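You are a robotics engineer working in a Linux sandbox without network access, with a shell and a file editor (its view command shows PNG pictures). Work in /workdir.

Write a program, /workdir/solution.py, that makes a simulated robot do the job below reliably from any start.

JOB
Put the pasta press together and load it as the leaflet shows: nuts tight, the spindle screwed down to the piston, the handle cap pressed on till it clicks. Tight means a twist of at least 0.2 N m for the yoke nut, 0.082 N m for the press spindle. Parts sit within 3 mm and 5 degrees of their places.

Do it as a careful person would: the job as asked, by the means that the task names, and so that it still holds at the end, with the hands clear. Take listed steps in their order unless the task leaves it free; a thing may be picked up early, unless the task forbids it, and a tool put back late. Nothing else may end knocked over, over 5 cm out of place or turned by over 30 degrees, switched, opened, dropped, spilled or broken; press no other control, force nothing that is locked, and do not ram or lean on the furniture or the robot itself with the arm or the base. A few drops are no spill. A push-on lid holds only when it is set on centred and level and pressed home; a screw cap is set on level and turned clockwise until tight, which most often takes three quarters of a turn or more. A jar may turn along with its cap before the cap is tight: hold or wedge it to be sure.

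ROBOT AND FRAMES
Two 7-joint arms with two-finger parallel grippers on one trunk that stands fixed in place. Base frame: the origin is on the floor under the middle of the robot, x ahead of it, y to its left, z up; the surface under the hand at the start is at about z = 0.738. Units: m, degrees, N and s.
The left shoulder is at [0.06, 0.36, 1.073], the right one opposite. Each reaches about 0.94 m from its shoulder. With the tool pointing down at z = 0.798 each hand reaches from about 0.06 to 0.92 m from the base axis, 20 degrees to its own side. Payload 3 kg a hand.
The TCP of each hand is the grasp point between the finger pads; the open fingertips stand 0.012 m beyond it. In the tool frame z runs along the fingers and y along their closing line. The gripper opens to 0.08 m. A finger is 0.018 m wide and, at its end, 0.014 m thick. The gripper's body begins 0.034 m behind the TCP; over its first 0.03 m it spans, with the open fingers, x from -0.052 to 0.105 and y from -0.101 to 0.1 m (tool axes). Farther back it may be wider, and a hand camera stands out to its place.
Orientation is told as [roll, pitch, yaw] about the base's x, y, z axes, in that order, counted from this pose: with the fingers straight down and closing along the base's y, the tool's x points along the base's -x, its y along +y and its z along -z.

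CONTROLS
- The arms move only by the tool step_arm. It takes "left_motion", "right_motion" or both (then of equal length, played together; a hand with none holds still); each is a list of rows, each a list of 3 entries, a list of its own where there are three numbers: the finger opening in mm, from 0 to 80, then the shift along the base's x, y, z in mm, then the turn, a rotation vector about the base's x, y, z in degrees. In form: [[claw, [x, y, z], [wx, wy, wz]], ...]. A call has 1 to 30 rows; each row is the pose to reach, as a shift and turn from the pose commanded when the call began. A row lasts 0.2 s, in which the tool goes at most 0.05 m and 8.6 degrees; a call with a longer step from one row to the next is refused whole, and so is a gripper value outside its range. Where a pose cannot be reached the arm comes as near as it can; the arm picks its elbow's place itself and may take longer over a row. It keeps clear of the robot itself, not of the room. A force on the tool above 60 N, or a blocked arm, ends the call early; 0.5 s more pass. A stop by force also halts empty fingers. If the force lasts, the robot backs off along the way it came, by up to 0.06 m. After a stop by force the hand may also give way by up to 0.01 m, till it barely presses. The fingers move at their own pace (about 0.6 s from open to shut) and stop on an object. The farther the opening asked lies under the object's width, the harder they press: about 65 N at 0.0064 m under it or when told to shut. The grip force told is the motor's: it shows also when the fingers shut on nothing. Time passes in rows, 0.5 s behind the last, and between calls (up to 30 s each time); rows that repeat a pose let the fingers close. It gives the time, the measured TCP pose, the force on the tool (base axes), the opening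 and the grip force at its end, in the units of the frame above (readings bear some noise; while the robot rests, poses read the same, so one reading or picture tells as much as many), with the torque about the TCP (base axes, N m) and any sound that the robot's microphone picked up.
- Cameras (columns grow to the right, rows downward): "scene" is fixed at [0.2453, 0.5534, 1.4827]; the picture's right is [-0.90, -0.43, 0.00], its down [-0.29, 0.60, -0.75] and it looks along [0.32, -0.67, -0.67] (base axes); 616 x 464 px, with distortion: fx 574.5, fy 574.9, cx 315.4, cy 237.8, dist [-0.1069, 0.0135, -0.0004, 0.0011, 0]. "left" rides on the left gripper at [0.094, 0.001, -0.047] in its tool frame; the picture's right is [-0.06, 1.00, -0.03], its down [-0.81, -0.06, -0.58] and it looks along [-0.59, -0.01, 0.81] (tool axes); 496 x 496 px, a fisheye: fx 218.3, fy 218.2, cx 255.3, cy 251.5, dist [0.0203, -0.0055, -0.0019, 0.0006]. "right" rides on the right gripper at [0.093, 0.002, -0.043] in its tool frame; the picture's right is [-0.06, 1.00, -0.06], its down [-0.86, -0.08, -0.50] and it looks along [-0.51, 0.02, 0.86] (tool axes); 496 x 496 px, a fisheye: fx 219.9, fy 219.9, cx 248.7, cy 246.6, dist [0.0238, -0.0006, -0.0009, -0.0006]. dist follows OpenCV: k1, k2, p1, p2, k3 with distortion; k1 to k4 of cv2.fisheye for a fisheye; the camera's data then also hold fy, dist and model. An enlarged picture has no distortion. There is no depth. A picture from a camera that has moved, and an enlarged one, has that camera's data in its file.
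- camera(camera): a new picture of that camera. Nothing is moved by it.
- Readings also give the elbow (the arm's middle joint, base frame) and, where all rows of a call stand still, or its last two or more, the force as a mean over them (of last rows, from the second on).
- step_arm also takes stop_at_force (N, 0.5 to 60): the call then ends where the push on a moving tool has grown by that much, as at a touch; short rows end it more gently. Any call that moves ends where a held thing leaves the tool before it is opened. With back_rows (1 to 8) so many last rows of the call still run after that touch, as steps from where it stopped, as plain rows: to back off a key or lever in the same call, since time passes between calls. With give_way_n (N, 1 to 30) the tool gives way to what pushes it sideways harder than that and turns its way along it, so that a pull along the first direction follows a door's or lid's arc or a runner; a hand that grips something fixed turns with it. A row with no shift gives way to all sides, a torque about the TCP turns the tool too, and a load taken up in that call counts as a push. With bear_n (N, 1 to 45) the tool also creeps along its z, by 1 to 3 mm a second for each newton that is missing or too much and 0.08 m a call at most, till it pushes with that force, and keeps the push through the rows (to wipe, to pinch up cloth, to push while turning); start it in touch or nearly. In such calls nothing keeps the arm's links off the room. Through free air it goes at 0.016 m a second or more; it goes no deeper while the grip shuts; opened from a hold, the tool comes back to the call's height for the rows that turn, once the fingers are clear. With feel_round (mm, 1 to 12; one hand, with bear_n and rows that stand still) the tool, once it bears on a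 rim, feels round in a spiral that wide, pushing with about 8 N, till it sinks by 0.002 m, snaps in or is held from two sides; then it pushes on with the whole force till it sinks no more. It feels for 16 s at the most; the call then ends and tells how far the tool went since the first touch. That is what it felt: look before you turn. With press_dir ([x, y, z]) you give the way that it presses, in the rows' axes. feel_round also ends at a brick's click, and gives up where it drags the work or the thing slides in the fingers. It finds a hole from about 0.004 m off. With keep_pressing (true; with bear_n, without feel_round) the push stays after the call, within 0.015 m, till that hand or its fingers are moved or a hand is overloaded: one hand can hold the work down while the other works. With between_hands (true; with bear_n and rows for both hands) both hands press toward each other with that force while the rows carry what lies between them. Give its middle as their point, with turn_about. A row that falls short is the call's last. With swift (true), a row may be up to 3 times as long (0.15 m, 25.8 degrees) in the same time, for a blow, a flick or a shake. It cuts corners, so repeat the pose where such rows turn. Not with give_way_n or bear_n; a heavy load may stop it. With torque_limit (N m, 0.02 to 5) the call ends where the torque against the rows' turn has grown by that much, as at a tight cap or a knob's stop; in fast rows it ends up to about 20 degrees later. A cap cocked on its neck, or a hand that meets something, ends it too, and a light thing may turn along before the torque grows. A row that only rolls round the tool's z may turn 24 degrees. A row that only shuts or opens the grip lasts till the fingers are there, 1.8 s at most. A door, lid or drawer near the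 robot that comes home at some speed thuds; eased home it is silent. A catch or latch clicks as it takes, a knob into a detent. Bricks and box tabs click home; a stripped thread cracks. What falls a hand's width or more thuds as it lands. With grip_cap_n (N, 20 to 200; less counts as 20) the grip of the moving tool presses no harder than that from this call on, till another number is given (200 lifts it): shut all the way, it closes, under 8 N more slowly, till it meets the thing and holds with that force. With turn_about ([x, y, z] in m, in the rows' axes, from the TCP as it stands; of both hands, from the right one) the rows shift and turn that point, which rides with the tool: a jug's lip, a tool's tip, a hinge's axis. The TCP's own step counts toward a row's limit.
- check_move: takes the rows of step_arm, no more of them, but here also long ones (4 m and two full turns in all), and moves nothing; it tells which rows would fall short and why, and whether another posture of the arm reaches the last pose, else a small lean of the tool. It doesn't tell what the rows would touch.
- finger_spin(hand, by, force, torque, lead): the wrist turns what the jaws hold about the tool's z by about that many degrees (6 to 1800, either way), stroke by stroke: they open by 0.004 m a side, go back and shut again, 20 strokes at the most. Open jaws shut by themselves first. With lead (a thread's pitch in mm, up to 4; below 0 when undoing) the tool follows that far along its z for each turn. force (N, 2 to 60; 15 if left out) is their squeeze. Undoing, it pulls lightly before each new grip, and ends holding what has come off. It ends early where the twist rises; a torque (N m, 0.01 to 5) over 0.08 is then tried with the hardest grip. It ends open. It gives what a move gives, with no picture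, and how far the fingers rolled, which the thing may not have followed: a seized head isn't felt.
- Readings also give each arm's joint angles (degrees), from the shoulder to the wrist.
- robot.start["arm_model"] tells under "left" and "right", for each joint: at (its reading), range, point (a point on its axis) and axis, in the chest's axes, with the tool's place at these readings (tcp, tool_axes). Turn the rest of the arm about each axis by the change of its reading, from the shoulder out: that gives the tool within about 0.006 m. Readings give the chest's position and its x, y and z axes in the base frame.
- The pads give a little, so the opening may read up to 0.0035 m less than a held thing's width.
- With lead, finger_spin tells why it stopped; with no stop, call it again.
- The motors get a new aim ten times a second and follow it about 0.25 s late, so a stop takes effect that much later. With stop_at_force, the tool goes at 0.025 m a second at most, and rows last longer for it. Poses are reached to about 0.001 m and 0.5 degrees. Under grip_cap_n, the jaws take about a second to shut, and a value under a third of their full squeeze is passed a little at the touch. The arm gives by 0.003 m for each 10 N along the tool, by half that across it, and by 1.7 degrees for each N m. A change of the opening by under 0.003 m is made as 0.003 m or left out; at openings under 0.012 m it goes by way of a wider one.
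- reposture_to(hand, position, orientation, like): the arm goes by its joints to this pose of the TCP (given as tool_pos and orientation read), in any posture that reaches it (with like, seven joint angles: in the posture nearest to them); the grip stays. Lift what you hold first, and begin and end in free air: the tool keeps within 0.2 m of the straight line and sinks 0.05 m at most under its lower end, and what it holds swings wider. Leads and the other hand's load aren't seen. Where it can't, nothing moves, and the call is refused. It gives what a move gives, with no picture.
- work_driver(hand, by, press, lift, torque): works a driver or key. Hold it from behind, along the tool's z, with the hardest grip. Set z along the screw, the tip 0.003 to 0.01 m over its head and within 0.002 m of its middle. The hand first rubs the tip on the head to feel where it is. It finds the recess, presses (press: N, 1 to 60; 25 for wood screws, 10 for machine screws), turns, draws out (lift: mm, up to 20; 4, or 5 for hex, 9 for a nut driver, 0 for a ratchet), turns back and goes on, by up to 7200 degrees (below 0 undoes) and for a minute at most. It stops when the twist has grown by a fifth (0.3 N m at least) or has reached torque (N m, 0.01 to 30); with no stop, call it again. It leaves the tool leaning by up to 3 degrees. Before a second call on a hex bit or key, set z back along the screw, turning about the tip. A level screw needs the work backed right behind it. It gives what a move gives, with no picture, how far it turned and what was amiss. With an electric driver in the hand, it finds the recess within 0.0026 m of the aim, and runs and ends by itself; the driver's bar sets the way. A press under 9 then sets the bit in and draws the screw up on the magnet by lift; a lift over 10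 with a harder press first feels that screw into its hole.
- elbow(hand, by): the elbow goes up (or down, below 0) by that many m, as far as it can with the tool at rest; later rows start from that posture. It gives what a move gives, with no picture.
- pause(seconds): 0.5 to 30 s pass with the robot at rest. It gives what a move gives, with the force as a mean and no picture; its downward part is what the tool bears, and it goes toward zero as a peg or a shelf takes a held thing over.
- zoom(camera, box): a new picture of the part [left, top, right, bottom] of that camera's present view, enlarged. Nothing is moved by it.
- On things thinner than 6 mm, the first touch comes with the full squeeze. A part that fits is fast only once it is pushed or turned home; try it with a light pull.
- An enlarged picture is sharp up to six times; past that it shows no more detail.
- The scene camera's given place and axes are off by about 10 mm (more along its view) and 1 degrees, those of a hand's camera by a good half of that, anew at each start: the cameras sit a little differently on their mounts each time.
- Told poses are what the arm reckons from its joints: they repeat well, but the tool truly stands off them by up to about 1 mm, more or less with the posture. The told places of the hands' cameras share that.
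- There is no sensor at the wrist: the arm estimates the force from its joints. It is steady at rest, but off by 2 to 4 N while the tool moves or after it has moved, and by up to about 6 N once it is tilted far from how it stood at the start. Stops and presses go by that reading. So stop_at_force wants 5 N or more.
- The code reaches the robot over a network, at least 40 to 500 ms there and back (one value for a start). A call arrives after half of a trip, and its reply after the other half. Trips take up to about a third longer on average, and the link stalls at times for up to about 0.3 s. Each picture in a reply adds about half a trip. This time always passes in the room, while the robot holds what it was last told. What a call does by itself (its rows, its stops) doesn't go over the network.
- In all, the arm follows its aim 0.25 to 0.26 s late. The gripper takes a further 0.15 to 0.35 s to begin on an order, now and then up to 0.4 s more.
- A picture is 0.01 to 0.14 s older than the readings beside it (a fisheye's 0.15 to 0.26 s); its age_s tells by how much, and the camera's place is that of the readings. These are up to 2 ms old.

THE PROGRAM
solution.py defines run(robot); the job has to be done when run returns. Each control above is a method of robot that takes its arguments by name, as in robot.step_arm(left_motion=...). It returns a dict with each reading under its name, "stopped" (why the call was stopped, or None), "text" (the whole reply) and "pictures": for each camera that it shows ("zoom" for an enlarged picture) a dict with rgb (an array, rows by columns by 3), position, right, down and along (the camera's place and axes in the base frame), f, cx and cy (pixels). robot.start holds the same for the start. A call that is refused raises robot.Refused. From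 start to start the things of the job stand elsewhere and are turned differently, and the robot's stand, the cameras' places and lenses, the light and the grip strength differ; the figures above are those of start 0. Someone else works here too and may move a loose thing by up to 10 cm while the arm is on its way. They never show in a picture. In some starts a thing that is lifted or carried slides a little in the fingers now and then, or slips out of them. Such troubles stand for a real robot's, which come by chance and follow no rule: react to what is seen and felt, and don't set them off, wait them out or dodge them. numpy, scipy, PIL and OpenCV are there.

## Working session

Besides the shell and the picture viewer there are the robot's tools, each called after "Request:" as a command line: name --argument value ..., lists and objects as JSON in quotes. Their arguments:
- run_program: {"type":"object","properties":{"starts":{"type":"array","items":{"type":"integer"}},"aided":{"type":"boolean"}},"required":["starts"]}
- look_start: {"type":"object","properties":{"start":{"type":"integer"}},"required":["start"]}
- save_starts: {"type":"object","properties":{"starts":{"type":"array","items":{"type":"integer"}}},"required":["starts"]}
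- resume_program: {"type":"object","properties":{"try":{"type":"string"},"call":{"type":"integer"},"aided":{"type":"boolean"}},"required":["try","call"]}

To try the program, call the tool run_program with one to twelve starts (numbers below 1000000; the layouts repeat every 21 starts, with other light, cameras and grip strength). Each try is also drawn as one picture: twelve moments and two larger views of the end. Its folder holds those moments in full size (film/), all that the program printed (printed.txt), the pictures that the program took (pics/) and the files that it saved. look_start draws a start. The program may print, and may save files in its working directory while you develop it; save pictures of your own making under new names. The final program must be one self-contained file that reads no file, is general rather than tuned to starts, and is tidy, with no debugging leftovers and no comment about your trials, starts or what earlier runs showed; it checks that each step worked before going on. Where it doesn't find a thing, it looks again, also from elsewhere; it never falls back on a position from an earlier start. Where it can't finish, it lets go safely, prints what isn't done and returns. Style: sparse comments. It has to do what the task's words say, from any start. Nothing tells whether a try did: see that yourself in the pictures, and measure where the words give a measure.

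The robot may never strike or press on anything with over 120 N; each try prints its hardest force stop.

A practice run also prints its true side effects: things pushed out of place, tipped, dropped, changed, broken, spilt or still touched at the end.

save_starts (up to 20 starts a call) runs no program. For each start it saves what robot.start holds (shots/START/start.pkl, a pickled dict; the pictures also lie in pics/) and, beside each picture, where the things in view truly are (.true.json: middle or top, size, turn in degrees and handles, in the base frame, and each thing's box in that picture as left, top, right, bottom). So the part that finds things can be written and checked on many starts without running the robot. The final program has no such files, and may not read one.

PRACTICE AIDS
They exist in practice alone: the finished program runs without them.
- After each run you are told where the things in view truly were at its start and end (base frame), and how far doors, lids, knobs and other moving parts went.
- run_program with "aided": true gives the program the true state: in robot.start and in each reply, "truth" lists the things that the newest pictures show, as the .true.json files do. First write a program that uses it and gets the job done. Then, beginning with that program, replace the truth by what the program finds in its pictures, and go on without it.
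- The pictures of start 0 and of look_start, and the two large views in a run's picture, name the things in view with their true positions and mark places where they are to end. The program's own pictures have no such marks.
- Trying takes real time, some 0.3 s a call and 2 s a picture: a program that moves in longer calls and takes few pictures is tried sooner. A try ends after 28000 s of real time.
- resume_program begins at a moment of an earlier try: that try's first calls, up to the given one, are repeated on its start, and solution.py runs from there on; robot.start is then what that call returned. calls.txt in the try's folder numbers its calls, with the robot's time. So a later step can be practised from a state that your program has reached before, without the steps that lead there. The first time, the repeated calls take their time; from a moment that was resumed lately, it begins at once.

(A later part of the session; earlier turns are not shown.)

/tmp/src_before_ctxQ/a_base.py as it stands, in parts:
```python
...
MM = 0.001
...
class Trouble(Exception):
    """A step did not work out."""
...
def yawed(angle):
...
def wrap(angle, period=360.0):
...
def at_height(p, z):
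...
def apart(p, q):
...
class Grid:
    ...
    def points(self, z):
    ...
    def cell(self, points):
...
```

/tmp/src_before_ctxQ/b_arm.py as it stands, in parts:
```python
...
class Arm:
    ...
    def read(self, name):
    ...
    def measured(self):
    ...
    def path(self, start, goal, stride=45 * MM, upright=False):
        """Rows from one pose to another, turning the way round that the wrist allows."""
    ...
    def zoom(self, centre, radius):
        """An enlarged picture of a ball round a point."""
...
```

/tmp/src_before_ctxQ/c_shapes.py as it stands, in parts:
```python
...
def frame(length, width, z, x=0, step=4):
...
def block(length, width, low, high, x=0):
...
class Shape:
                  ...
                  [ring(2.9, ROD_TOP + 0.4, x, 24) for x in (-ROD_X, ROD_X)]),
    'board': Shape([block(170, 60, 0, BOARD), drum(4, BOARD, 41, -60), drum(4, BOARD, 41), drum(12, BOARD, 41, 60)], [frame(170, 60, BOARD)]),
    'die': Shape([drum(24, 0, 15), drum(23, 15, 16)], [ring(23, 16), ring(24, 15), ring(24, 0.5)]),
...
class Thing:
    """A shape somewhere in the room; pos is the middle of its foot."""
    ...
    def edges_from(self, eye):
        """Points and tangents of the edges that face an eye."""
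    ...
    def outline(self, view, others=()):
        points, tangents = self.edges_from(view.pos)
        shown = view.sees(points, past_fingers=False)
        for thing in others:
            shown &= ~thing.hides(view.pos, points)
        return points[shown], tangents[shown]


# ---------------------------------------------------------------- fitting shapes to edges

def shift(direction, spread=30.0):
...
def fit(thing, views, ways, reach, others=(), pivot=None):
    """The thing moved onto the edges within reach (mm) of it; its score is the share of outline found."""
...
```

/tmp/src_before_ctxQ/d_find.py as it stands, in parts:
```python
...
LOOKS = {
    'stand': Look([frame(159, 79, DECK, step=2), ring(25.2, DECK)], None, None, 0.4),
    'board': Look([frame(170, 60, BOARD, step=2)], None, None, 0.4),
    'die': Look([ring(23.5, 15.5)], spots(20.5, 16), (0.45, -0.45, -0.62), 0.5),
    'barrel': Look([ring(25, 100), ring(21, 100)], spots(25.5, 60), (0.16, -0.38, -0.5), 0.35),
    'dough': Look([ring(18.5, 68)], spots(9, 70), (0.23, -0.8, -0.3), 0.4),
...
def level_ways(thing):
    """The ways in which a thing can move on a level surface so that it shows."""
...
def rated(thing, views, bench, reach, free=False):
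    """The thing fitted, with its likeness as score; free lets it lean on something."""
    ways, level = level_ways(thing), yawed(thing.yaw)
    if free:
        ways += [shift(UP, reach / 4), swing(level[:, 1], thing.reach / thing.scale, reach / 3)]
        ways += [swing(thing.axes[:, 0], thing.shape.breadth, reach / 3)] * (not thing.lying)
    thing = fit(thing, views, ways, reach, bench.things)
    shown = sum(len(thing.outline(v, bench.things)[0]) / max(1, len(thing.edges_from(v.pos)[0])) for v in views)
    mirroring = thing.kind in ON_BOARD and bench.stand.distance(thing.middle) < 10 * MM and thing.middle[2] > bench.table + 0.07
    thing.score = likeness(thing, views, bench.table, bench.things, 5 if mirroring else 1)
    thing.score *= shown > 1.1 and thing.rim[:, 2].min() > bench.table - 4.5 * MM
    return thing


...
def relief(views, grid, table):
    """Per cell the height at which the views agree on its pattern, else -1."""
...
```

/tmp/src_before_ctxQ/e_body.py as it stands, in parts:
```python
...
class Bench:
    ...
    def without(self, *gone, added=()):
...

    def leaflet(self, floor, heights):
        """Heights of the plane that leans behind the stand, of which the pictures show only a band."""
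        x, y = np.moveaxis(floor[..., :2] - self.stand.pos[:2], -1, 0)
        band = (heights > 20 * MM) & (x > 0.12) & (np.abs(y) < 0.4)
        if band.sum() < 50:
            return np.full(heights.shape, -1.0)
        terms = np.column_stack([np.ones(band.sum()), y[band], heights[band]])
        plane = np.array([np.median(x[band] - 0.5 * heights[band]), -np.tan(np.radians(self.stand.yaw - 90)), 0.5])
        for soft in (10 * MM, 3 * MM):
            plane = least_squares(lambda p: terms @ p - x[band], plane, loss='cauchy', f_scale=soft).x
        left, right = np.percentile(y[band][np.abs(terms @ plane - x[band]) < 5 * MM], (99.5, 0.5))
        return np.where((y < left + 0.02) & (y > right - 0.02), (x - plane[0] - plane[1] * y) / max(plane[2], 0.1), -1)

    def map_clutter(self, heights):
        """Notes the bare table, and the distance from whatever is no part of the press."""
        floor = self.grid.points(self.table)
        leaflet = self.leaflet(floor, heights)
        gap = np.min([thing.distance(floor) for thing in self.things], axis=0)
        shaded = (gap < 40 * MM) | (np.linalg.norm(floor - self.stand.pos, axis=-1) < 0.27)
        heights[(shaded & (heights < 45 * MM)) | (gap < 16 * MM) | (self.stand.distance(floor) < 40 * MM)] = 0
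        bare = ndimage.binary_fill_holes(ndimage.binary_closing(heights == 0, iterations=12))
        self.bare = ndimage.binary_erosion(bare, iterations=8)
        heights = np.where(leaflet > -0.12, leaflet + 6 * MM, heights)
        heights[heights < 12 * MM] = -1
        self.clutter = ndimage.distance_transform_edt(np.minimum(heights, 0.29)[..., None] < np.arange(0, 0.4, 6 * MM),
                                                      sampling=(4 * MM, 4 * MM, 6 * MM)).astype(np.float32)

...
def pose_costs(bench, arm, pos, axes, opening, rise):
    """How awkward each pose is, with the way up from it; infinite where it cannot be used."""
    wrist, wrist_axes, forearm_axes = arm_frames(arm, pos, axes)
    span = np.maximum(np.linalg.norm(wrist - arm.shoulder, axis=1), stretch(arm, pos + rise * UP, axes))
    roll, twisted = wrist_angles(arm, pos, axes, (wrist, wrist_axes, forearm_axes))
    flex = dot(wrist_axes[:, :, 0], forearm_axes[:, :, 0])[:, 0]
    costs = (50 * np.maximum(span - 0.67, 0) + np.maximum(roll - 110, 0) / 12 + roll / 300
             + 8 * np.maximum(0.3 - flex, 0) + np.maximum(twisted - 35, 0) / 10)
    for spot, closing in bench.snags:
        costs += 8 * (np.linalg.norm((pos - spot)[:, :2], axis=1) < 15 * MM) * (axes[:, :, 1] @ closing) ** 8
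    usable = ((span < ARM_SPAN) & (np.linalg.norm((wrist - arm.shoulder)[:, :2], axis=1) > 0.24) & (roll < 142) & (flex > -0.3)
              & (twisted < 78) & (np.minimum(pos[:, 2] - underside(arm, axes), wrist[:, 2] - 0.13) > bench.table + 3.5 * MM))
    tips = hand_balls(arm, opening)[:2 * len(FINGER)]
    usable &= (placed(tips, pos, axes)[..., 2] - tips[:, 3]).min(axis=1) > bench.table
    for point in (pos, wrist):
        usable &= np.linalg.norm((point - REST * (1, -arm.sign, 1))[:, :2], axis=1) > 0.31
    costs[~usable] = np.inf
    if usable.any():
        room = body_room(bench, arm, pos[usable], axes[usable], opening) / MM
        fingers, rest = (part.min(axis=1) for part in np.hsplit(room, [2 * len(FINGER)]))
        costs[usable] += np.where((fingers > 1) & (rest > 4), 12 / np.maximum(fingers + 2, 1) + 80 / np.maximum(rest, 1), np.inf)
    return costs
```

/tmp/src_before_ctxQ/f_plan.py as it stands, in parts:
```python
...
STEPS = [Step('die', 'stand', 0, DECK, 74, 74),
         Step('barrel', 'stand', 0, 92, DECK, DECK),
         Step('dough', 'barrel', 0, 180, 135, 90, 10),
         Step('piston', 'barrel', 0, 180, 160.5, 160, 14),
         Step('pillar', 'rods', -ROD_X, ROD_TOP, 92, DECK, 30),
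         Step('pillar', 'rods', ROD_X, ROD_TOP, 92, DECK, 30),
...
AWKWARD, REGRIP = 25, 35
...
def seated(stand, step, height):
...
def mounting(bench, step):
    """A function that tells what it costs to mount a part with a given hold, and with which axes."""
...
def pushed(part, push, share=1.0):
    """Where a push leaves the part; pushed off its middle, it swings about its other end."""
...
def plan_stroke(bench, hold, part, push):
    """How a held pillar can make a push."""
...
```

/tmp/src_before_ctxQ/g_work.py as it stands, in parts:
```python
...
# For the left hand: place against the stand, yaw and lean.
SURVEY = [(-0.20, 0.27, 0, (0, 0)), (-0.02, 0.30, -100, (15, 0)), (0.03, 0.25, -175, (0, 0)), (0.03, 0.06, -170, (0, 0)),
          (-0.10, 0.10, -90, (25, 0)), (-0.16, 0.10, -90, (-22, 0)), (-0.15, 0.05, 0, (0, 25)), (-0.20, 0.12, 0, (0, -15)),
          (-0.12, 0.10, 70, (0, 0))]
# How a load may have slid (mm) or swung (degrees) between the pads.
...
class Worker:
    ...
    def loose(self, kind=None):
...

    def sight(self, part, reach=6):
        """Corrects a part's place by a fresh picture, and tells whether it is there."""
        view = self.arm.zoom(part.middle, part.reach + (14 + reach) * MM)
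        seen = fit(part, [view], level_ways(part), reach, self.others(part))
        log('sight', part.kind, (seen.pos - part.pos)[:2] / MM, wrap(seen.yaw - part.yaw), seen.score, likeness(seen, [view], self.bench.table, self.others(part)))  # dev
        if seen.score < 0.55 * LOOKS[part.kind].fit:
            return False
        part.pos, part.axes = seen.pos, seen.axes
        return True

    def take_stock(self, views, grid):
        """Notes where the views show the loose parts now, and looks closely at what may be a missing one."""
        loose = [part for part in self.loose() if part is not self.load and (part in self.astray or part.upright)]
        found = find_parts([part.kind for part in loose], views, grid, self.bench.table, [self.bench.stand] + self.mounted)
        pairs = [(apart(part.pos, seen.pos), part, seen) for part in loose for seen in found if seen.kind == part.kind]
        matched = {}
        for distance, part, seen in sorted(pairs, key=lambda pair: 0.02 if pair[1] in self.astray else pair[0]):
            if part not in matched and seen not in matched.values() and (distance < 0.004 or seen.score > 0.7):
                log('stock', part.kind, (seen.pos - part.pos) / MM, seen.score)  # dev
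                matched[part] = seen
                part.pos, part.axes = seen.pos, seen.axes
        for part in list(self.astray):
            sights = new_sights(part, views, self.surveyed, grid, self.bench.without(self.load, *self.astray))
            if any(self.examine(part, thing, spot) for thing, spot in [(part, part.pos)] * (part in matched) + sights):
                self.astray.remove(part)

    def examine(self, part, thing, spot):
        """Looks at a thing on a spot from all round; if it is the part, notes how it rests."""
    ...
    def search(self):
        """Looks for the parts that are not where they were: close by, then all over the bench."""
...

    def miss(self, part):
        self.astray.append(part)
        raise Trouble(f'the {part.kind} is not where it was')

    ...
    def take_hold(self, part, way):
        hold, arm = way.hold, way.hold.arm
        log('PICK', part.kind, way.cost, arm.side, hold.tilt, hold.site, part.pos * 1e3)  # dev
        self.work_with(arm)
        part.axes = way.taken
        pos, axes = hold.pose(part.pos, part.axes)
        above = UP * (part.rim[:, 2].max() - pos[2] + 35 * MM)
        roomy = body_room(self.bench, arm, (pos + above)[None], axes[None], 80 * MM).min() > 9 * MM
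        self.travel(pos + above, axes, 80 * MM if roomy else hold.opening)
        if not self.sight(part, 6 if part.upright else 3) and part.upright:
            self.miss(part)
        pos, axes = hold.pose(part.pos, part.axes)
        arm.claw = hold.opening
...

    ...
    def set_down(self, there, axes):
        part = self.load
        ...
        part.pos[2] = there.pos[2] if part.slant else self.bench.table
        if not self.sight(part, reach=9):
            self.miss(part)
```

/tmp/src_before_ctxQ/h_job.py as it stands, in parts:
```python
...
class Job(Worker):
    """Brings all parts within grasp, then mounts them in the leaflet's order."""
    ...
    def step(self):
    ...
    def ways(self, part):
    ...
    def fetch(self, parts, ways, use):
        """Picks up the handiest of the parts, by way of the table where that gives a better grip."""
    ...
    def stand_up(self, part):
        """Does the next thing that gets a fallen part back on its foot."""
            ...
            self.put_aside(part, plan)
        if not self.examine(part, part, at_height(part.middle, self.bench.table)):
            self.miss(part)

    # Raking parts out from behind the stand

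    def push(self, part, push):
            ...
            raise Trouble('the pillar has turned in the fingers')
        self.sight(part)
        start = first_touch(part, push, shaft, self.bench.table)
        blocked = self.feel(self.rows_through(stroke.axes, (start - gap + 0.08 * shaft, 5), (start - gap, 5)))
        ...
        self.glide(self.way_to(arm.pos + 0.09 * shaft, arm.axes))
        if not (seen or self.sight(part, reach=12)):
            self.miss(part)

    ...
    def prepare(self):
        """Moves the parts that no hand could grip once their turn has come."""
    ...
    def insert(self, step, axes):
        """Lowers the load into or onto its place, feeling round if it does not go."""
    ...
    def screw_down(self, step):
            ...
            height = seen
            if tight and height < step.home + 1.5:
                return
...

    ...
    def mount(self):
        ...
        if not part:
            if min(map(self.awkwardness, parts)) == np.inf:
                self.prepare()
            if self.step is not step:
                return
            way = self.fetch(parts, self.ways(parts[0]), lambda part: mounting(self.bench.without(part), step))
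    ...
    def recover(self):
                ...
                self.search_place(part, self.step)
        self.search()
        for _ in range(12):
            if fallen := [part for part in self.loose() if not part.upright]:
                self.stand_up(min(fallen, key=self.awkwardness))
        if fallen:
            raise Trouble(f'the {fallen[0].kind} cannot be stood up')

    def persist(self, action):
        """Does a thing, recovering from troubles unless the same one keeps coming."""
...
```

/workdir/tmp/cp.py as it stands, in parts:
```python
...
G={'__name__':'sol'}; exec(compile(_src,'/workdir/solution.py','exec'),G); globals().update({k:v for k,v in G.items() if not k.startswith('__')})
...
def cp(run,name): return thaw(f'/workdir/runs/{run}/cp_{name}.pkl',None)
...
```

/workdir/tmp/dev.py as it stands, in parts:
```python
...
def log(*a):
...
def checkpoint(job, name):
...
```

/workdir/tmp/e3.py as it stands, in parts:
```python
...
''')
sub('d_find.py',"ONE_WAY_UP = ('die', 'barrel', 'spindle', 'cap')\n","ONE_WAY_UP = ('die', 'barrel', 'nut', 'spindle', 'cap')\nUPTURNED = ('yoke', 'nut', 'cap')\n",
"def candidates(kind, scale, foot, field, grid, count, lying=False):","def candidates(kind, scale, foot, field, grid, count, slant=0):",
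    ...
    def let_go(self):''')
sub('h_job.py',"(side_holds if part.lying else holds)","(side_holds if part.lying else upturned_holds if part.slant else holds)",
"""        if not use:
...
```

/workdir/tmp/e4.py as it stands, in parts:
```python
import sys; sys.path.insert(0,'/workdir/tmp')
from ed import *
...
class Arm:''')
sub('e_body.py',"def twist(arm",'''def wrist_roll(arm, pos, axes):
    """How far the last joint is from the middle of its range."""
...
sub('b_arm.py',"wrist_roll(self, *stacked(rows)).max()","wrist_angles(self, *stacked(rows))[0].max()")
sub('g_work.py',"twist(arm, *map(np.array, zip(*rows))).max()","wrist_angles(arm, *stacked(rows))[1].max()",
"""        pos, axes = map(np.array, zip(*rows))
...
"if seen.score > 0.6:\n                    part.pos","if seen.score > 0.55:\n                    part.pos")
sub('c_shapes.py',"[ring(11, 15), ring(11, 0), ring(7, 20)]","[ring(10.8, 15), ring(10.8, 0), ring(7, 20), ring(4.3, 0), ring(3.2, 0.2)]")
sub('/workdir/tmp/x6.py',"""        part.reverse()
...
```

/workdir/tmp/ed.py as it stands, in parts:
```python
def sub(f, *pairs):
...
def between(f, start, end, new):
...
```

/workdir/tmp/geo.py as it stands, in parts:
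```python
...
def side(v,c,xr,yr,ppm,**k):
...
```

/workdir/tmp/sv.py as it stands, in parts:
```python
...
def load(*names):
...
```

```bash
cd /workdir && cat tmp/ed.py | head -20; cat > /tmp/e1.py <<'E'
import sys; sys.path.insert(0,'/workdir/tmp')
from ed import *
sub('c_shapes.py',"""    'board': Shape(""","""    'finger': Shape([block(15, 19, -12, 12.5, 7), block(26, 20, -36, -12, 18)], [frame(15, 19, 12.5, 7)]),
    'board': Shape(""",
"""        return points[shown], tangents[shown]
""","""        return points[shown], tangents[shown]

    def share_shown(self, view, others):
        return len(self.outline(view, others)[0]) / max(1, len(self.edges_from(view.pos)[0]))
""")
sub('d_find.py',"""    shown = sum(len(thing.outline(v, bench.things)[0]) / max(1, len(thing.edges_from(v.pos)[0])) for v in views)
""","""    shown = sum(thing.share_shown(view, bench.things) for view in views)
""")
between('g_work.py',"    def sight(self, part, reach=6):","    def take_stock",'''    def sight(self, part, reach=6):
        """Corrects a part's place by a fresh picture, and tells whether it is there: None if it is hidden."""
        view, (pos, axes) = self.arm.zoom(part.middle, part.reach + (14 + reach) * MM), self.arm.measured()
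        others = self.others(part) + [Thing('finger', MM, pos + k * axes[:, 1] * self.arm.read('opening') / 2, axes @ yawed(90 * k))
                                      for k in (1, -1)]
        seen = fit(part, [view], level_ways(part), reach, others)
        log('sight', part.kind, (seen.pos - part.pos)[:2] / MM, wrap(seen.yaw - part.yaw), seen.score, part.share_shown(view, others))  # dev
        if min(thing.share_shown(view, others) for thing in (part, seen)) < 0.3:
            return None
        if seen.score < min(0.55 + 0.05 * apart(seen.pos, part.pos) / MM, 0.85) * LOOKS[part.kind].fit:
            return False
        part.pos, part.axes = seen.pos, seen.axes
        return True

''')
sub('g_work.py',"if not self.sight(part, 6 if part.upright else 3) and part.upright:","if self.sight(part, 6 if part.upright else 3) is False and part.upright:",
"        if not self.sight(part, reach=9):\n            self.miss(part)","        if not self.sight(part, reach=9):\n            self.confirm(part)",
"""    def miss(self, part):""","""    def confirm(self, part):
        if not self.examine(part, part, at_height(part.middle, self.bench.table)):
            self.miss(part)

    def miss(self, part):""",
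"""          (-0.12, 0.10, 70, (0, 0))]""","""          (-0.12, 0.10, 70, (0, 0))]""",
"SURVEY = [(-0.20, 0.27, 0, (0, 0)), (-0.02, 0.30, -100, (15, 0)), (0.03, 0.25, -175, (0, 0)), (0.03, 0.06, -170, (0, 0)),\n          (-0.10, 0.10, -90, (25, 0)), (-0.16, 0.10, -90, (-22, 0)), (-0.15, 0.05, 0, (0, 25)), (-0.20, 0.12, 0, (0, -15)),\n          (-0.12, 0.10, 70, (0, 0))]",
"SURVEY = [(-0.20, 0.27, 0, (0, 0)), (-0.08, 0.44, 10, (0, -15)), (0.0, 0.36, 35, (0, -10)), (-0.02, 0.30, -100, (15, 0)),\n          (0.03, 0.25, -175, (0, 0)), (0.03, 0.06, -170, (0, 0)), (-0.10, 0.10, -90, (25, 0)), (-0.16, 0.10, -90, (-22, 0)),\n          (-0.15, 0.05, 0, (0, 25)), (-0.20, 0.12, 0, (0, -15)), (-0.12, 0.10, 70, (0, 0))]")
sub('h_job.py',"""        if not self.examine(part, part, at_height(part.middle, self.bench.table)):
            self.miss(part)
""","""        self.confirm(part)
""",
"""        self.sight(part)
        start = first""","""        if self.sight(part) is False:
            return self.confirm(part)
        start = first""",
"""        if not (seen or self.sight(part, reach=12)):
            self.miss(part)""","""        if not (seen or self.sight(part, reach=12)):
            self.confirm(part)""",
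"if tight and height < step.home + 1.5:","if tight and height < step.home + 2.8:",
"if min(map(self.awkwardness, parts)) == np.inf:","if min(map(self.awkwardness, parts)) > 2 * AWKWARD:")
sub('e_body.py',"costs += 8 * (np.linalg","costs += 12 * (np.linalg")
E
python /tmp/e1.py; cat > tmp/x9.py <<'E'

def _only_survey(self):
    self.persist(self.survey); checkpoint(self, 'survey')
Job.carry_out = _only_survey
E
tmp/build "" "" tmp/x9.py; grep -n "LOOKS\[" src/*.py | wc -l
```

```text
def sub(f, *pairs):
    p='/workdir/src/'+f if '/' not in f else f; s=open(p).read()
    for a,b in zip(pairs[::2],pairs[1::2]):
        assert s.count(a)==1,(f,s.count(a),a[:70])
        s=s.replace(a,b)
    open(p,'w').write(s)
def between(f, start, end, new):
    p='/workdir/src/'+f; s=open(p).read()
    assert s.count(start)==1,(f,s.count(start),start)
    i=s.index(start); j=s.index(end,i+1) if end else len(s)
    open(p,'w').write(s[:i]+new+s[j:])
8
```

```bash
cd /workdir && cat > /tmp/e2.py <<'E'
import sys; sys.path.insert(0,'/workdir/tmp')
from ed import *
sub('g_work.py',"        if not self.sight(part, reach=9):\n            self.confirm(part)","        if self.sight(part, reach=9) is False:\n            self.miss(part)")
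sub('h_job.py',"""        self.search()
        for _ in range(12):
            if fallen := [part for part in self.loose() if not part.upright]:
                self.stand_up(min(fallen, key=self.awkwardness))
        if fallen:
            raise Trouble(f'the {fallen[0].kind} cannot be stood up')
""","""        self.search()
        self.right_the_fallen()
""",
"""    # Raking parts out""","""    def right_the_fallen(self):
        for _ in range(12):
            if not (fallen := [part for part in self.loose() if not part.upright]):
                return
            self.stand_up(min(fallen, key=self.awkwardness))
        raise Trouble(f'the {fallen[0].kind} cannot be stood up')

    # Raking parts out""",
"""                self.prepare()
            if self.step is not step:""","""                self.prepare()
            self.right_the_fallen()
            if self.step is not step:""")
E
python /tmp/e2.py; tmp/build "" "" tmp/x9.py
```

```text
(no output)
```

Request:
run_program --starts '[50,53,54,47]'

```text
start 50: the program ran to its end; ended at 186 s after 129 calls; force stops 0; side effects: none; picture: runs/048_start50/film.png
truly, at the start (base frame, m): bronze die middle [0.599, -0.197, 0.748], turned -176.0 degrees; press barrel middle [0.701, 0.077, 0.787], turned -56.0 degrees; roll of stiff dough middle [0.541, 0.049, 0.773], turned 6.0 degrees; press piston middle [0.793, 0.007, 0.758], turned -126.0 degrees; press pillar middle [0.814, -0.235, 0.814], turned -120.0 degrees; press pillar middle [0.777, -0.295, 0.814], turned 60.0 degrees; press yoke middle [0.819, 0.254, 0.752], turned -53.0 degrees; press handle middle [0.826, -0.152, 0.748], turned -29.0 degrees; yoke nut middle [0.634, -0.277, 0.748], turned -16.0 degrees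; yoke nut middle [0.619, -0.045, 0.748], turned -53.0 degrees; press spindle middle [0.778, -0.36, 0.809], turned 11.0 degrees; handle cap middle [0.597, -0.365, 0.749], turned 139.0 degrees; peg board middle [0.795, -0.306, 0.76], turned -108.0 degrees; hard cheese cube middle [0.597, 0.205, 0.761], turned -121.0 degrees; hard cheese cube middle [0.625, 0.249, 0.761], turned -129.0 degrees; hard cheese cube middle [0.654, 0.292, 0.761], turned -119.0 degrees
truly, at the end (base frame, m): bronze die middle [0.599, -0.197, 0.748], turned -176.0 degrees; press barrel middle [0.701, 0.077, 0.787], turned -56.0 degrees; roll of stiff dough middle [0.541, 0.049, 0.773], turned 6.0 degrees; press piston middle [0.793, 0.007, 0.758], turned -126.0 degrees; press pillar middle [0.814, -0.235, 0.814], turned -120.0 degrees; press pillar middle [0.777, -0.295, 0.814], turned 60.0 degrees; press yoke middle [0.819, 0.254, 0.752], turned -53.0 degrees; press handle middle [0.826, -0.152, 0.748], turned -29.0 degrees; yoke nut middle [0.634, -0.277, 0.748], turned -16.0 degrees; yoke nut middle [0.619, -0.045, 0.748], turned -53.0 degrees; press spindle middle [0.778, -0.36, 0.809], turned 11.0 degrees; handle cap middle [0.597, -0.365, 0.749], turned 139.0 degrees
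The pasta press is put together and loaded.

start 53: the program ran to its end; ended at 219 s after 129 calls; force stops 0; side effects: none; picture: runs/048_start53/film.png
truly, at the start (base frame, m): bronze die middle [0.786, 0.24, 0.742], turned -76.0 degrees; press barrel middle [0.802, 0.521, 0.782], turned 15.0 degrees; roll of stiff dough middle [0.621, 0.425, 0.768], turned -125.0 degrees; press piston middle [0.726, 0.442, 0.752], turned -28.0 degrees; press pillar middle [0.827, 0.115, 0.809], turned 138.0 degrees; press pillar middle [0.784, 0.07, 0.809], turned -33.0 degrees; press yoke middle [0.598, 0.15, 0.746], turned -84.0 degrees; press handle middle [0.481, 0.446, 0.742], turned 152.0 degrees; yoke nut middle [0.628, 0.272, 0.742], turned 58.0 degrees; yoke nut middle [0.565, 0.316, 0.742], turned 90.0 degrees; press spindle middle [0.749, 0.031, 0.805], turned 103.0 degrees; handle cap middle [0.473, 0.118, 0.743], turned 64.0 degrees
truly, at the end (base frame, m): bronze die middle [0.786, 0.24, 0.742], turned -76.0 degrees; press barrel middle [0.802, 0.521, 0.782], turned 15.0 degrees; roll of stiff dough middle [0.621, 0.425, 0.768], turned -125.0 degrees; press piston middle [0.726, 0.442, 0.752], turned -28.0 degrees; press pillar middle [0.827, 0.115, 0.809], turned 138.0 degrees; press pillar middle [0.784, 0.07, 0.809], turned -33.0 degrees; press yoke middle [0.598, 0.15, 0.746], turned -84.0 degrees; press handle middle [0.481, 0.446, 0.742], turned 152.0 degrees; yoke nut middle [0.628, 0.272, 0.742], turned 58.0 degrees; yoke nut middle [0.565, 0.316, 0.742], turned 90.0 degrees; press spindle middle [0.749, 0.031, 0.805], turned 103.0 degrees; handle cap middle [0.473, 0.118, 0.743], turned 64.0 degrees
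The pasta press is put together and loaded.

start 54: the program ran to its end; ended at 191 s after 130 calls; force stops 0; side effects: none; picture: runs/048_start54/film.png
truly, at the start (base frame, m): bronze die middle [0.539, -0.097, 0.745], turned -106.0 degrees; press barrel middle [0.822, 0.3, 0.784], turned 100.0 degrees; roll of stiff dough middle [0.632, 0.14, 0.77], turned -98.0 degrees; press piston middle [0.597, 0.372, 0.755], turned 117.0 degrees; press pillar middle [0.887, 0.068, 0.811], turned 36.0 degrees; press pillar middle [0.87, 0.008, 0.811], turned 36.0 degrees; press yoke middle [0.595, 0.002, 0.75], turned -104.0 degrees; press handle middle [0.798, 0.516, 0.745], turned -3.0 degrees; yoke nut middle [0.478, 0.326, 0.745], turned 121.0 degrees; yoke nut middle [0.596, 0.233, 0.745], turned -56.0 degrees; press spindle middle [0.878, -0.046, 0.806], turned 90.0 degrees; handle cap middle [0.67, 0.203, 0.747], turned -167.0 degrees; sauce pot lid middle [0.528, 0.518, 0.751], turned -61.0 degrees; hard cheese cube middle [0.652, 0.535, 0.757], turned -86.0 degrees; sauce pot middle [0.559, 0.626, 0.76], turned -71.0 degrees; hard cheese cube middle [0.65, 0.588, 0.757], turned -94.0 degrees
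truly, at the end (base frame, m): bronze die middle [0.539, -0.097, 0.745], turned -106.0 degrees; press barrel middle [0.822, 0.3, 0.784], turned 100.0 degrees; roll of stiff dough middle [0.632, 0.14, 0.77], turned -98.0 degrees; press piston middle [0.597, 0.372, 0.755], turned 117.0 degrees; press pillar middle [0.887, 0.068, 0.811], turned 36.0 degrees; press pillar middle [0.87, 0.008, 0.811], turned 36.0 degrees; press yoke middle [0.595, 0.002, 0.75], turned -104.0 degrees; press handle middle [0.798, 0.516, 0.745], turned -3.0 degrees; yoke nut middle [0.478, 0.326, 0.745], turned 121.0 degrees; yoke nut middle [0.596, 0.233, 0.745], turned -56.0 degrees; press spindle middle [0.878, -0.046, 0.806], turned 90.0 degrees; handle cap middle [0.67, 0.203, 0.747], turned -167.0 degrees
The pasta press is put together and loaded.

start 47: the program ran to its end; ended at 205 s after 129 calls; force stops 0; side effects: none; picture: runs/048_start47/film.png
truly, at the start (base frame, m): bronze die middle [0.565, 0.15, 0.739], turned -96.0 degrees; press barrel middle [0.628, 0.238, 0.779], turned -11.0 degrees; roll of stiff dough middle [0.715, 0.262, 0.765], turned -151.0 degrees; press piston middle [0.852, 0.395, 0.749], turned 54.0 degrees; press pillar middle [0.748, -0.057, 0.806], turned -134.0 degrees; press pillar middle [0.761, -0.09, 0.806], turned -18.0 degrees; press yoke middle [0.783, 0.174, 0.743], turned -98.0 degrees; press handle middle [0.571, -0.027, 0.739], turned -130.0 degrees; yoke nut middle [0.841, 0.037, 0.739], turned 82.0 degrees; yoke nut middle [0.838, -0.171, 0.739], turned 42.0 degrees; press spindle middle [0.765, -0.141, 0.802], turned -44.0 degrees; handle cap middle [0.648, -0.245, 0.741], turned -119.0 degrees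; sauce pot lid middle [0.554, 0.443, 0.745], turned -68.0 degrees; hard cheese cube middle [0.669, 0.419, 0.751], turned -92.0 degrees; hard cheese cube middle [0.672, 0.469, 0.751], turned -100.0 degrees; peg board middle [0.762, -0.109, 0.751], turned -89.0 degrees
truly, at the end (base frame, m): bronze die middle [0.565, 0.15, 0.739], turned -96.0 degrees; press barrel middle [0.628, 0.238, 0.779], turned -11.0 degrees; roll of stiff dough middle [0.715, 0.262, 0.765], turned -151.0 degrees; press piston middle [0.852, 0.395, 0.749], turned 54.0 degrees; press pillar middle [0.748, -0.057, 0.806], turned -134.0 degrees; press pillar middle [0.761, -0.09, 0.806], turned -18.0 degrees; press yoke middle [0.783, 0.174, 0.743], turned -98.0 degrees; press handle middle [0.571, -0.027, 0.739], turned -130.0 degrees; yoke nut middle [0.841, 0.037, 0.739], turned 82.0 degrees; yoke nut middle [0.838, -0.171, 0.739], turned 42.0 degrees; press spindle middle [0.765, -0.141, 0.802], turned -44.0 degrees; handle cap middle [0.648, -0.245, 0.741], turned -119.0 degrees
The pasta press is put together and loaded.
```

```bash
cd /workdir && cat > /tmp/e3.py <<'E'
import sys; sys.path.insert(0,'/workdir/tmp')
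from ed import *
between('e_body.py',"    def leaflet(self","    def map_clutter",'''    def leaflet(self, floor, heights, aside):
        """Heights of a card that leans at the back of the table, of which the pictures show only a band."""
        x, y = np.moveaxis(((floor - self.stand.pos) @ yawed(wrap(self.stand.yaw - 90, 180)))[..., :2], -1, 0)
        band = (heights > 20 * MM) & (x > (0.06 if aside else 0.12)) & (np.abs(y - aside) < 0.35)
        if band.sum() < 50:
            return np.full(heights.shape, -1.0)
        terms = np.column_stack([np.ones(band.sum()), y[band], heights[band]])
        plane = np.array([np.median(x[band] - 0.5 * heights[band]), 0, 0.5])
        for soft in (10 * MM, 3 * MM):
            plane = least_squares(lambda p: terms @ p - x[band], plane, loss='cauchy', f_scale=soft).x
        on_plane = y[band][np.abs(terms @ plane - x[band]) < 5 * MM]
        log('LEAFLET', aside, band.sum(), len(on_plane), plane, np.percentile(on_plane, (99.5, 0.5)))  # dev
        if len(on_plane) < 120 or not 0.25 < plane[2] < 0.9:
            return np.full(heights.shape, -1.0)
        left, right = np.percentile(on_plane, (99.5, 0.5))
        return np.where((y < left + 0.012) & (y > right - 0.012), (x - plane[0] - plane[1] * y) / plane[2], -1)

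''')
sub('e_body.py',"leaflet = self.leaflet(floor, heights)","leaflet = np.max([self.leaflet(floor, heights, aside) for aside in (-0.7, 0, 0.7)], axis=0)")
E
python /tmp/e3.py; cat > /tmp/q6.py <<'E'
import sys; sys.path.insert(0,'/workdir/tmp')
from cp import *
ims=[]
for r in sys.argv[1:]:
    j=cp(r,'survey'); b=j.bench; print(r,b.stand.yaw)
    h=relief(j.surveyed,b.grid,b.table)
    b.map_clutter(h.copy())
    top=((b.clutter<=0.0005).sum(axis=2)*6).astype(float)
    def im(h): 
        i=cv2.applyColorMap(np.clip(h,0,255).astype(np.uint8),cv2.COLORMAP_JET); i[h<=10]=(60,60,60); i[h<0]=0
        for p in b.things: i[b.grid.cell(p.rim)]=255
        return np.ascontiguousarray(i[::-1,::-1][:210,:325])
    ims.append(np.vstack([im(h*1e3),im(top-~b.bare*(top==0))]))
cv2.imwrite('/workdir/tmp/a.png',np.hstack(ims))
E
python /tmp/q6.py 048_start50 048_start53 048_start54 048_start47; grep -h SURVEY runs/04[78]_start{50,53,54,47}/log.txt | cut -c1-60
```

```text
048_start50 99.35539241677924
LEAFLET -0.7 87 40 [-0.19 -0.53 -0.06] [-0.47 -0.69]
LEAFLET 0 2824 1634 [ 0.18 -0.    0.6 ] [ 0.22 -0.22]
LEAFLET 0.7 1131 470 [ 0.21 -0.07  0.58] [0.62 0.41]
048_start53 92.77757926801922
LEAFLET -0.7 358 120 [-0.25 -0.75 -0.27] [-0.48 -0.66]
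LEAFLET 0 2488 1278 [ 0.17 -0.    0.59] [ 0.23 -0.23]
LEAFLET 0.7 957 240 [ 0.18 -0.01  0.62] [0.64 0.44]
048_start54 102.63274095354427
LEAFLET -0.7 68 43 [ 0.12  0.   -0.48] [-0.47 -0.62]
LEAFLET 0 1461 873 [0.18 0.03 0.59] [ 0.2  -0.22]
LEAFLET 0.7 635 310 [ 0.19 -0.02  0.57] [0.62 0.41]
048_start47 94.78068359006659
LEAFLET -0.7 260 35 [0.68 0.78 0.  ] [-0.38 -0.64]
LEAFLET 0 2440 1456 [0.18 0.04 0.59] [ 0.17 -0.24]
LEAFLET 0.7 1053 264 [ 0.19 -0.01  0.57] [0.63 0.46]
SURVEY 740.66 [ 728.02 -111.48  740.66] 94.26 0.43 [('pillar
SURVEY 740.78 [ 728.11 -111.51  740.78] 94.21 0.43 [('pillar
SURVEY 734.24 [704.22 300.41 734.24] 95.87 0.41 [('nut', 1.2
SURVEY 733.61 [704.27 300.18 733.61] 96.01 0.42 [('nut', 1.2
SURVEY 737.77 [733.37 198.36 737.77] 93.79 0.43 [('piston', 
SURVEY 737.77 [733.47 198.37 737.77] 93.79 0.42 [('nut', 1.1
SURVEY 731.22 [703.45  97.02 731.22] 96.3 0.38 [('pillar', 1
SURVEY 731.21 [703.51  97.02 731.21] 96.24 0.37 [('pillar', 
```

View /workdir/tmp/a.png

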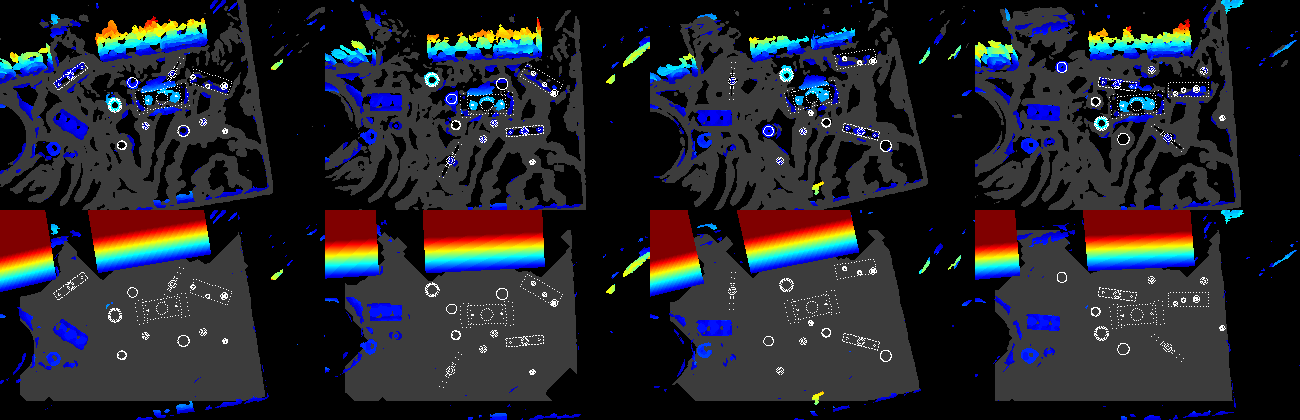

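```bash
cd /workdir && cat > /tmp/e4.py <<'E'
import sys; sys.path.insert(0,'/workdir/tmp')
from ed import *
sub('e_body.py',"(y < left + 0.012) & (y > right - 0.012)","(y < left + 0.02) & (y > right - 0.02)",
"""        heights = np.where(leaflet""","""        heights[ndimage.distance_transform_edt(~bare) * self.grid.step > 0.06] = -1
        heights = np.where(leaflet""")
E
python /tmp/e4.py; cat tmp/t12.py; cat tmp/t9.py | head -60
```

```text
from t7 import *
import t5
G=load(); globals().update(G); t5.__dict__.update(G)
def job(s):
    cv2.setNumThreads(1); G['log']=print; B,arms=scene(s); p=next(q for q in B.parts if q.kind=='handle'); b=B.without(*B.parts); t0=time.time()
    P=plan_raking(b,arms,p,{h:0 for h in holds(arms,'pillar',p.scale,(0,18,-18))},1500)
    print(s,P and [(h.arm.side[0],h.tilt,*u[:2],round(u[2]*1e3)) for h,u in P],time.time()-t0,flush=True)
    S=[]; T=[p]
    for h,u in P or []: S.append(plan_stroke(b,h,T[-1],u)); T.append(pushed(T[-1],u))
    print([round(k.cost) for k in S])
    return drawmap(b.without(added=[T[0],T[-1]]),s,S)
if __name__=='__main__':
    save('a',tile(Pool(2).map(job,[int(a) for a in sys.argv[1:]],1),3))
"""dry run of the staging + routes, no robot"""
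from t7 import *
import t5
G=load(); globals().update(G); t5.__dict__.update(G)
def job(s):
    cv2.setNumThreads(1); out=[]; S=[]; G['log']=lambda *a:None; t0=time.time()
    B,arms=scene(s); im0=B.without(); im0.parts=[p.moved(p.pos) for p in B.parts]
    class J(Job):
        def __init__(self): self.arms,self.bench,self.mounted,self.load=arms,B,[],None; self.grip=self.hold=None
        def pick_up(self,part,way): self.load,self.hold,self.grip=part,way.hold,way.hold; out.append(f'{part.kind}:{d(way)}')
        def set_down(self,there,axes): self.load.pos,self.load.axes=there.pos,axes; self.load=None; out[-1]+='>T'
        def push(self,part,push):
            k=plan_stroke(self.bench.without(part,self.load),self.hold,part,push); S.append(k); u=pushed(part,push); part.pos,part.axes=u.pos,u.axes; out[-1]+=f'~{part.kind[0]}{k.cost:.0f}'
    j=J()
    try:
        j.prepare(); out.append('|')
        for step in STEPS:
            P=j.loose(step.kind); w=j.fetch(P,j.ways(P[0]),lambda p:mounting(B.without(p),step)); p=j.load; j.load=None
            if w.cost<22: out.pop()
            q=seated(B.stand,step,step.home); p.pos,p.axes=q.pos,q.axes; j.mounted.append(p)
    except Trouble as e: out.append(f'FAIL {e}')
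    return f'{s} '+' '.join(out)+f' ({time.time()-t0:.0f}s)',drawmap(im0,s,S) if S else None
if __name__=='__main__':
    ims=[]
    for r,im in Pool(2).imap(job,[int(a) for a in sys.argv[1:]] or range(21)):
        print(r,flush=True)
        if im is not None: ims.append(im)
    if ims: save('a',tile(ims,3))
```

```bash
cd /workdir && cat > tmp/t15.py <<'E'
"""dry run of staging + routes from survey checkpoints: t15.py RUNDIR..."""
import sys,time; sys.path.insert(0,'/workdir/tmp')
from cp import *
from multiprocessing import Pool
def d(w): return f'{w.hold.arm.side[0]}{w.hold.tilt}/{w.hold.site}={w.cost:.0f}'
def dry(j,out):
    B=j.bench
    class J(Job):
        def pick_up(self,part,way): self.load,self.hold,self.grip=part,way.hold,way.hold; out.append(f'{part.kind}:{d(way)}')
        def set_down(self,there,axes): self.load.pos,self.load.axes=there.pos,axes; self.load=None; out[-1]+='>T'
        def push(self,part,push):
            k=plan_stroke(self.bench.without(part,self.load),self.hold,part,push); u=pushed(part,push); part.pos,part.axes=u.pos,u.axes; out[-1]+=f'~{part.kind[0]}{k.cost:.0f}'
    j.__class__=J
    try:
        j.prepare(); out.append('|')
        for step in STEPS:
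            P=j.loose(step.kind); w=j.fetch(P,j.ways(P[0]),lambda p:mounting(B.without(p),step)); p=j.load; j.load=None
            if w.cost<22: out.pop()
            q=seated(B.stand,step,step.home); p.pos,p.axes=q.pos,q.axes; j.mounted.append(p)
    except Trouble as e: out.append(f'FAIL {e}')
def job(r):
    cv2.setNumThreads(1); out=[]; G['log']=lambda *a:None
    j=cp(r,'survey'); j.bench.map_clutter(relief(j.surveyed,j.bench.grid,j.bench.table)); t0=time.time()
    dry(j,out)
    return f'{r} '+' '.join(out)+f' ({time.time()-t0:.0f}s)'
if __name__=='__main__':
    for r in Pool(2).imap(job,sys.argv[1:]): print(r,flush=True)
E
timeout 550 python tmp/t15.py 048_start50 048_start54 048_start53 048_start47
```

```text
048_start50 nut:l-10/0=16>T pillar:r0/0=2~h14~h10~h7~h12~h10~h19>T | die:l40/0=30 piston:l-15/0=22 yoke:l-5/45=23>T handle:l-15/-68=29>T (45s)
048_start54 dough:l0/0=14>T cap:l20/0=28>T | die:r40/0=30 pillar:l-30/0=24 pillar:l35/0=26 spindle:r-25/0=19>T (6s)
048_start53 pillar:l0/0=4~d7~d6~d5~d5>T | die:l0/0=44>T die:l35/0=31 nut:r-25/0=25>T (10s)
048_start47 pillar:r0/0=18>T pillar:l-18/0=12~n7>T nut:r30/0=29>T | die:l0/0=39>T die:r35/0=32 yoke:l25/45=32>T nut:r-5/0=24>T spindle:r0/0=8>T (32s)
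```

```bash
cd /workdir && tmp/build
```

```text
(no output)
```

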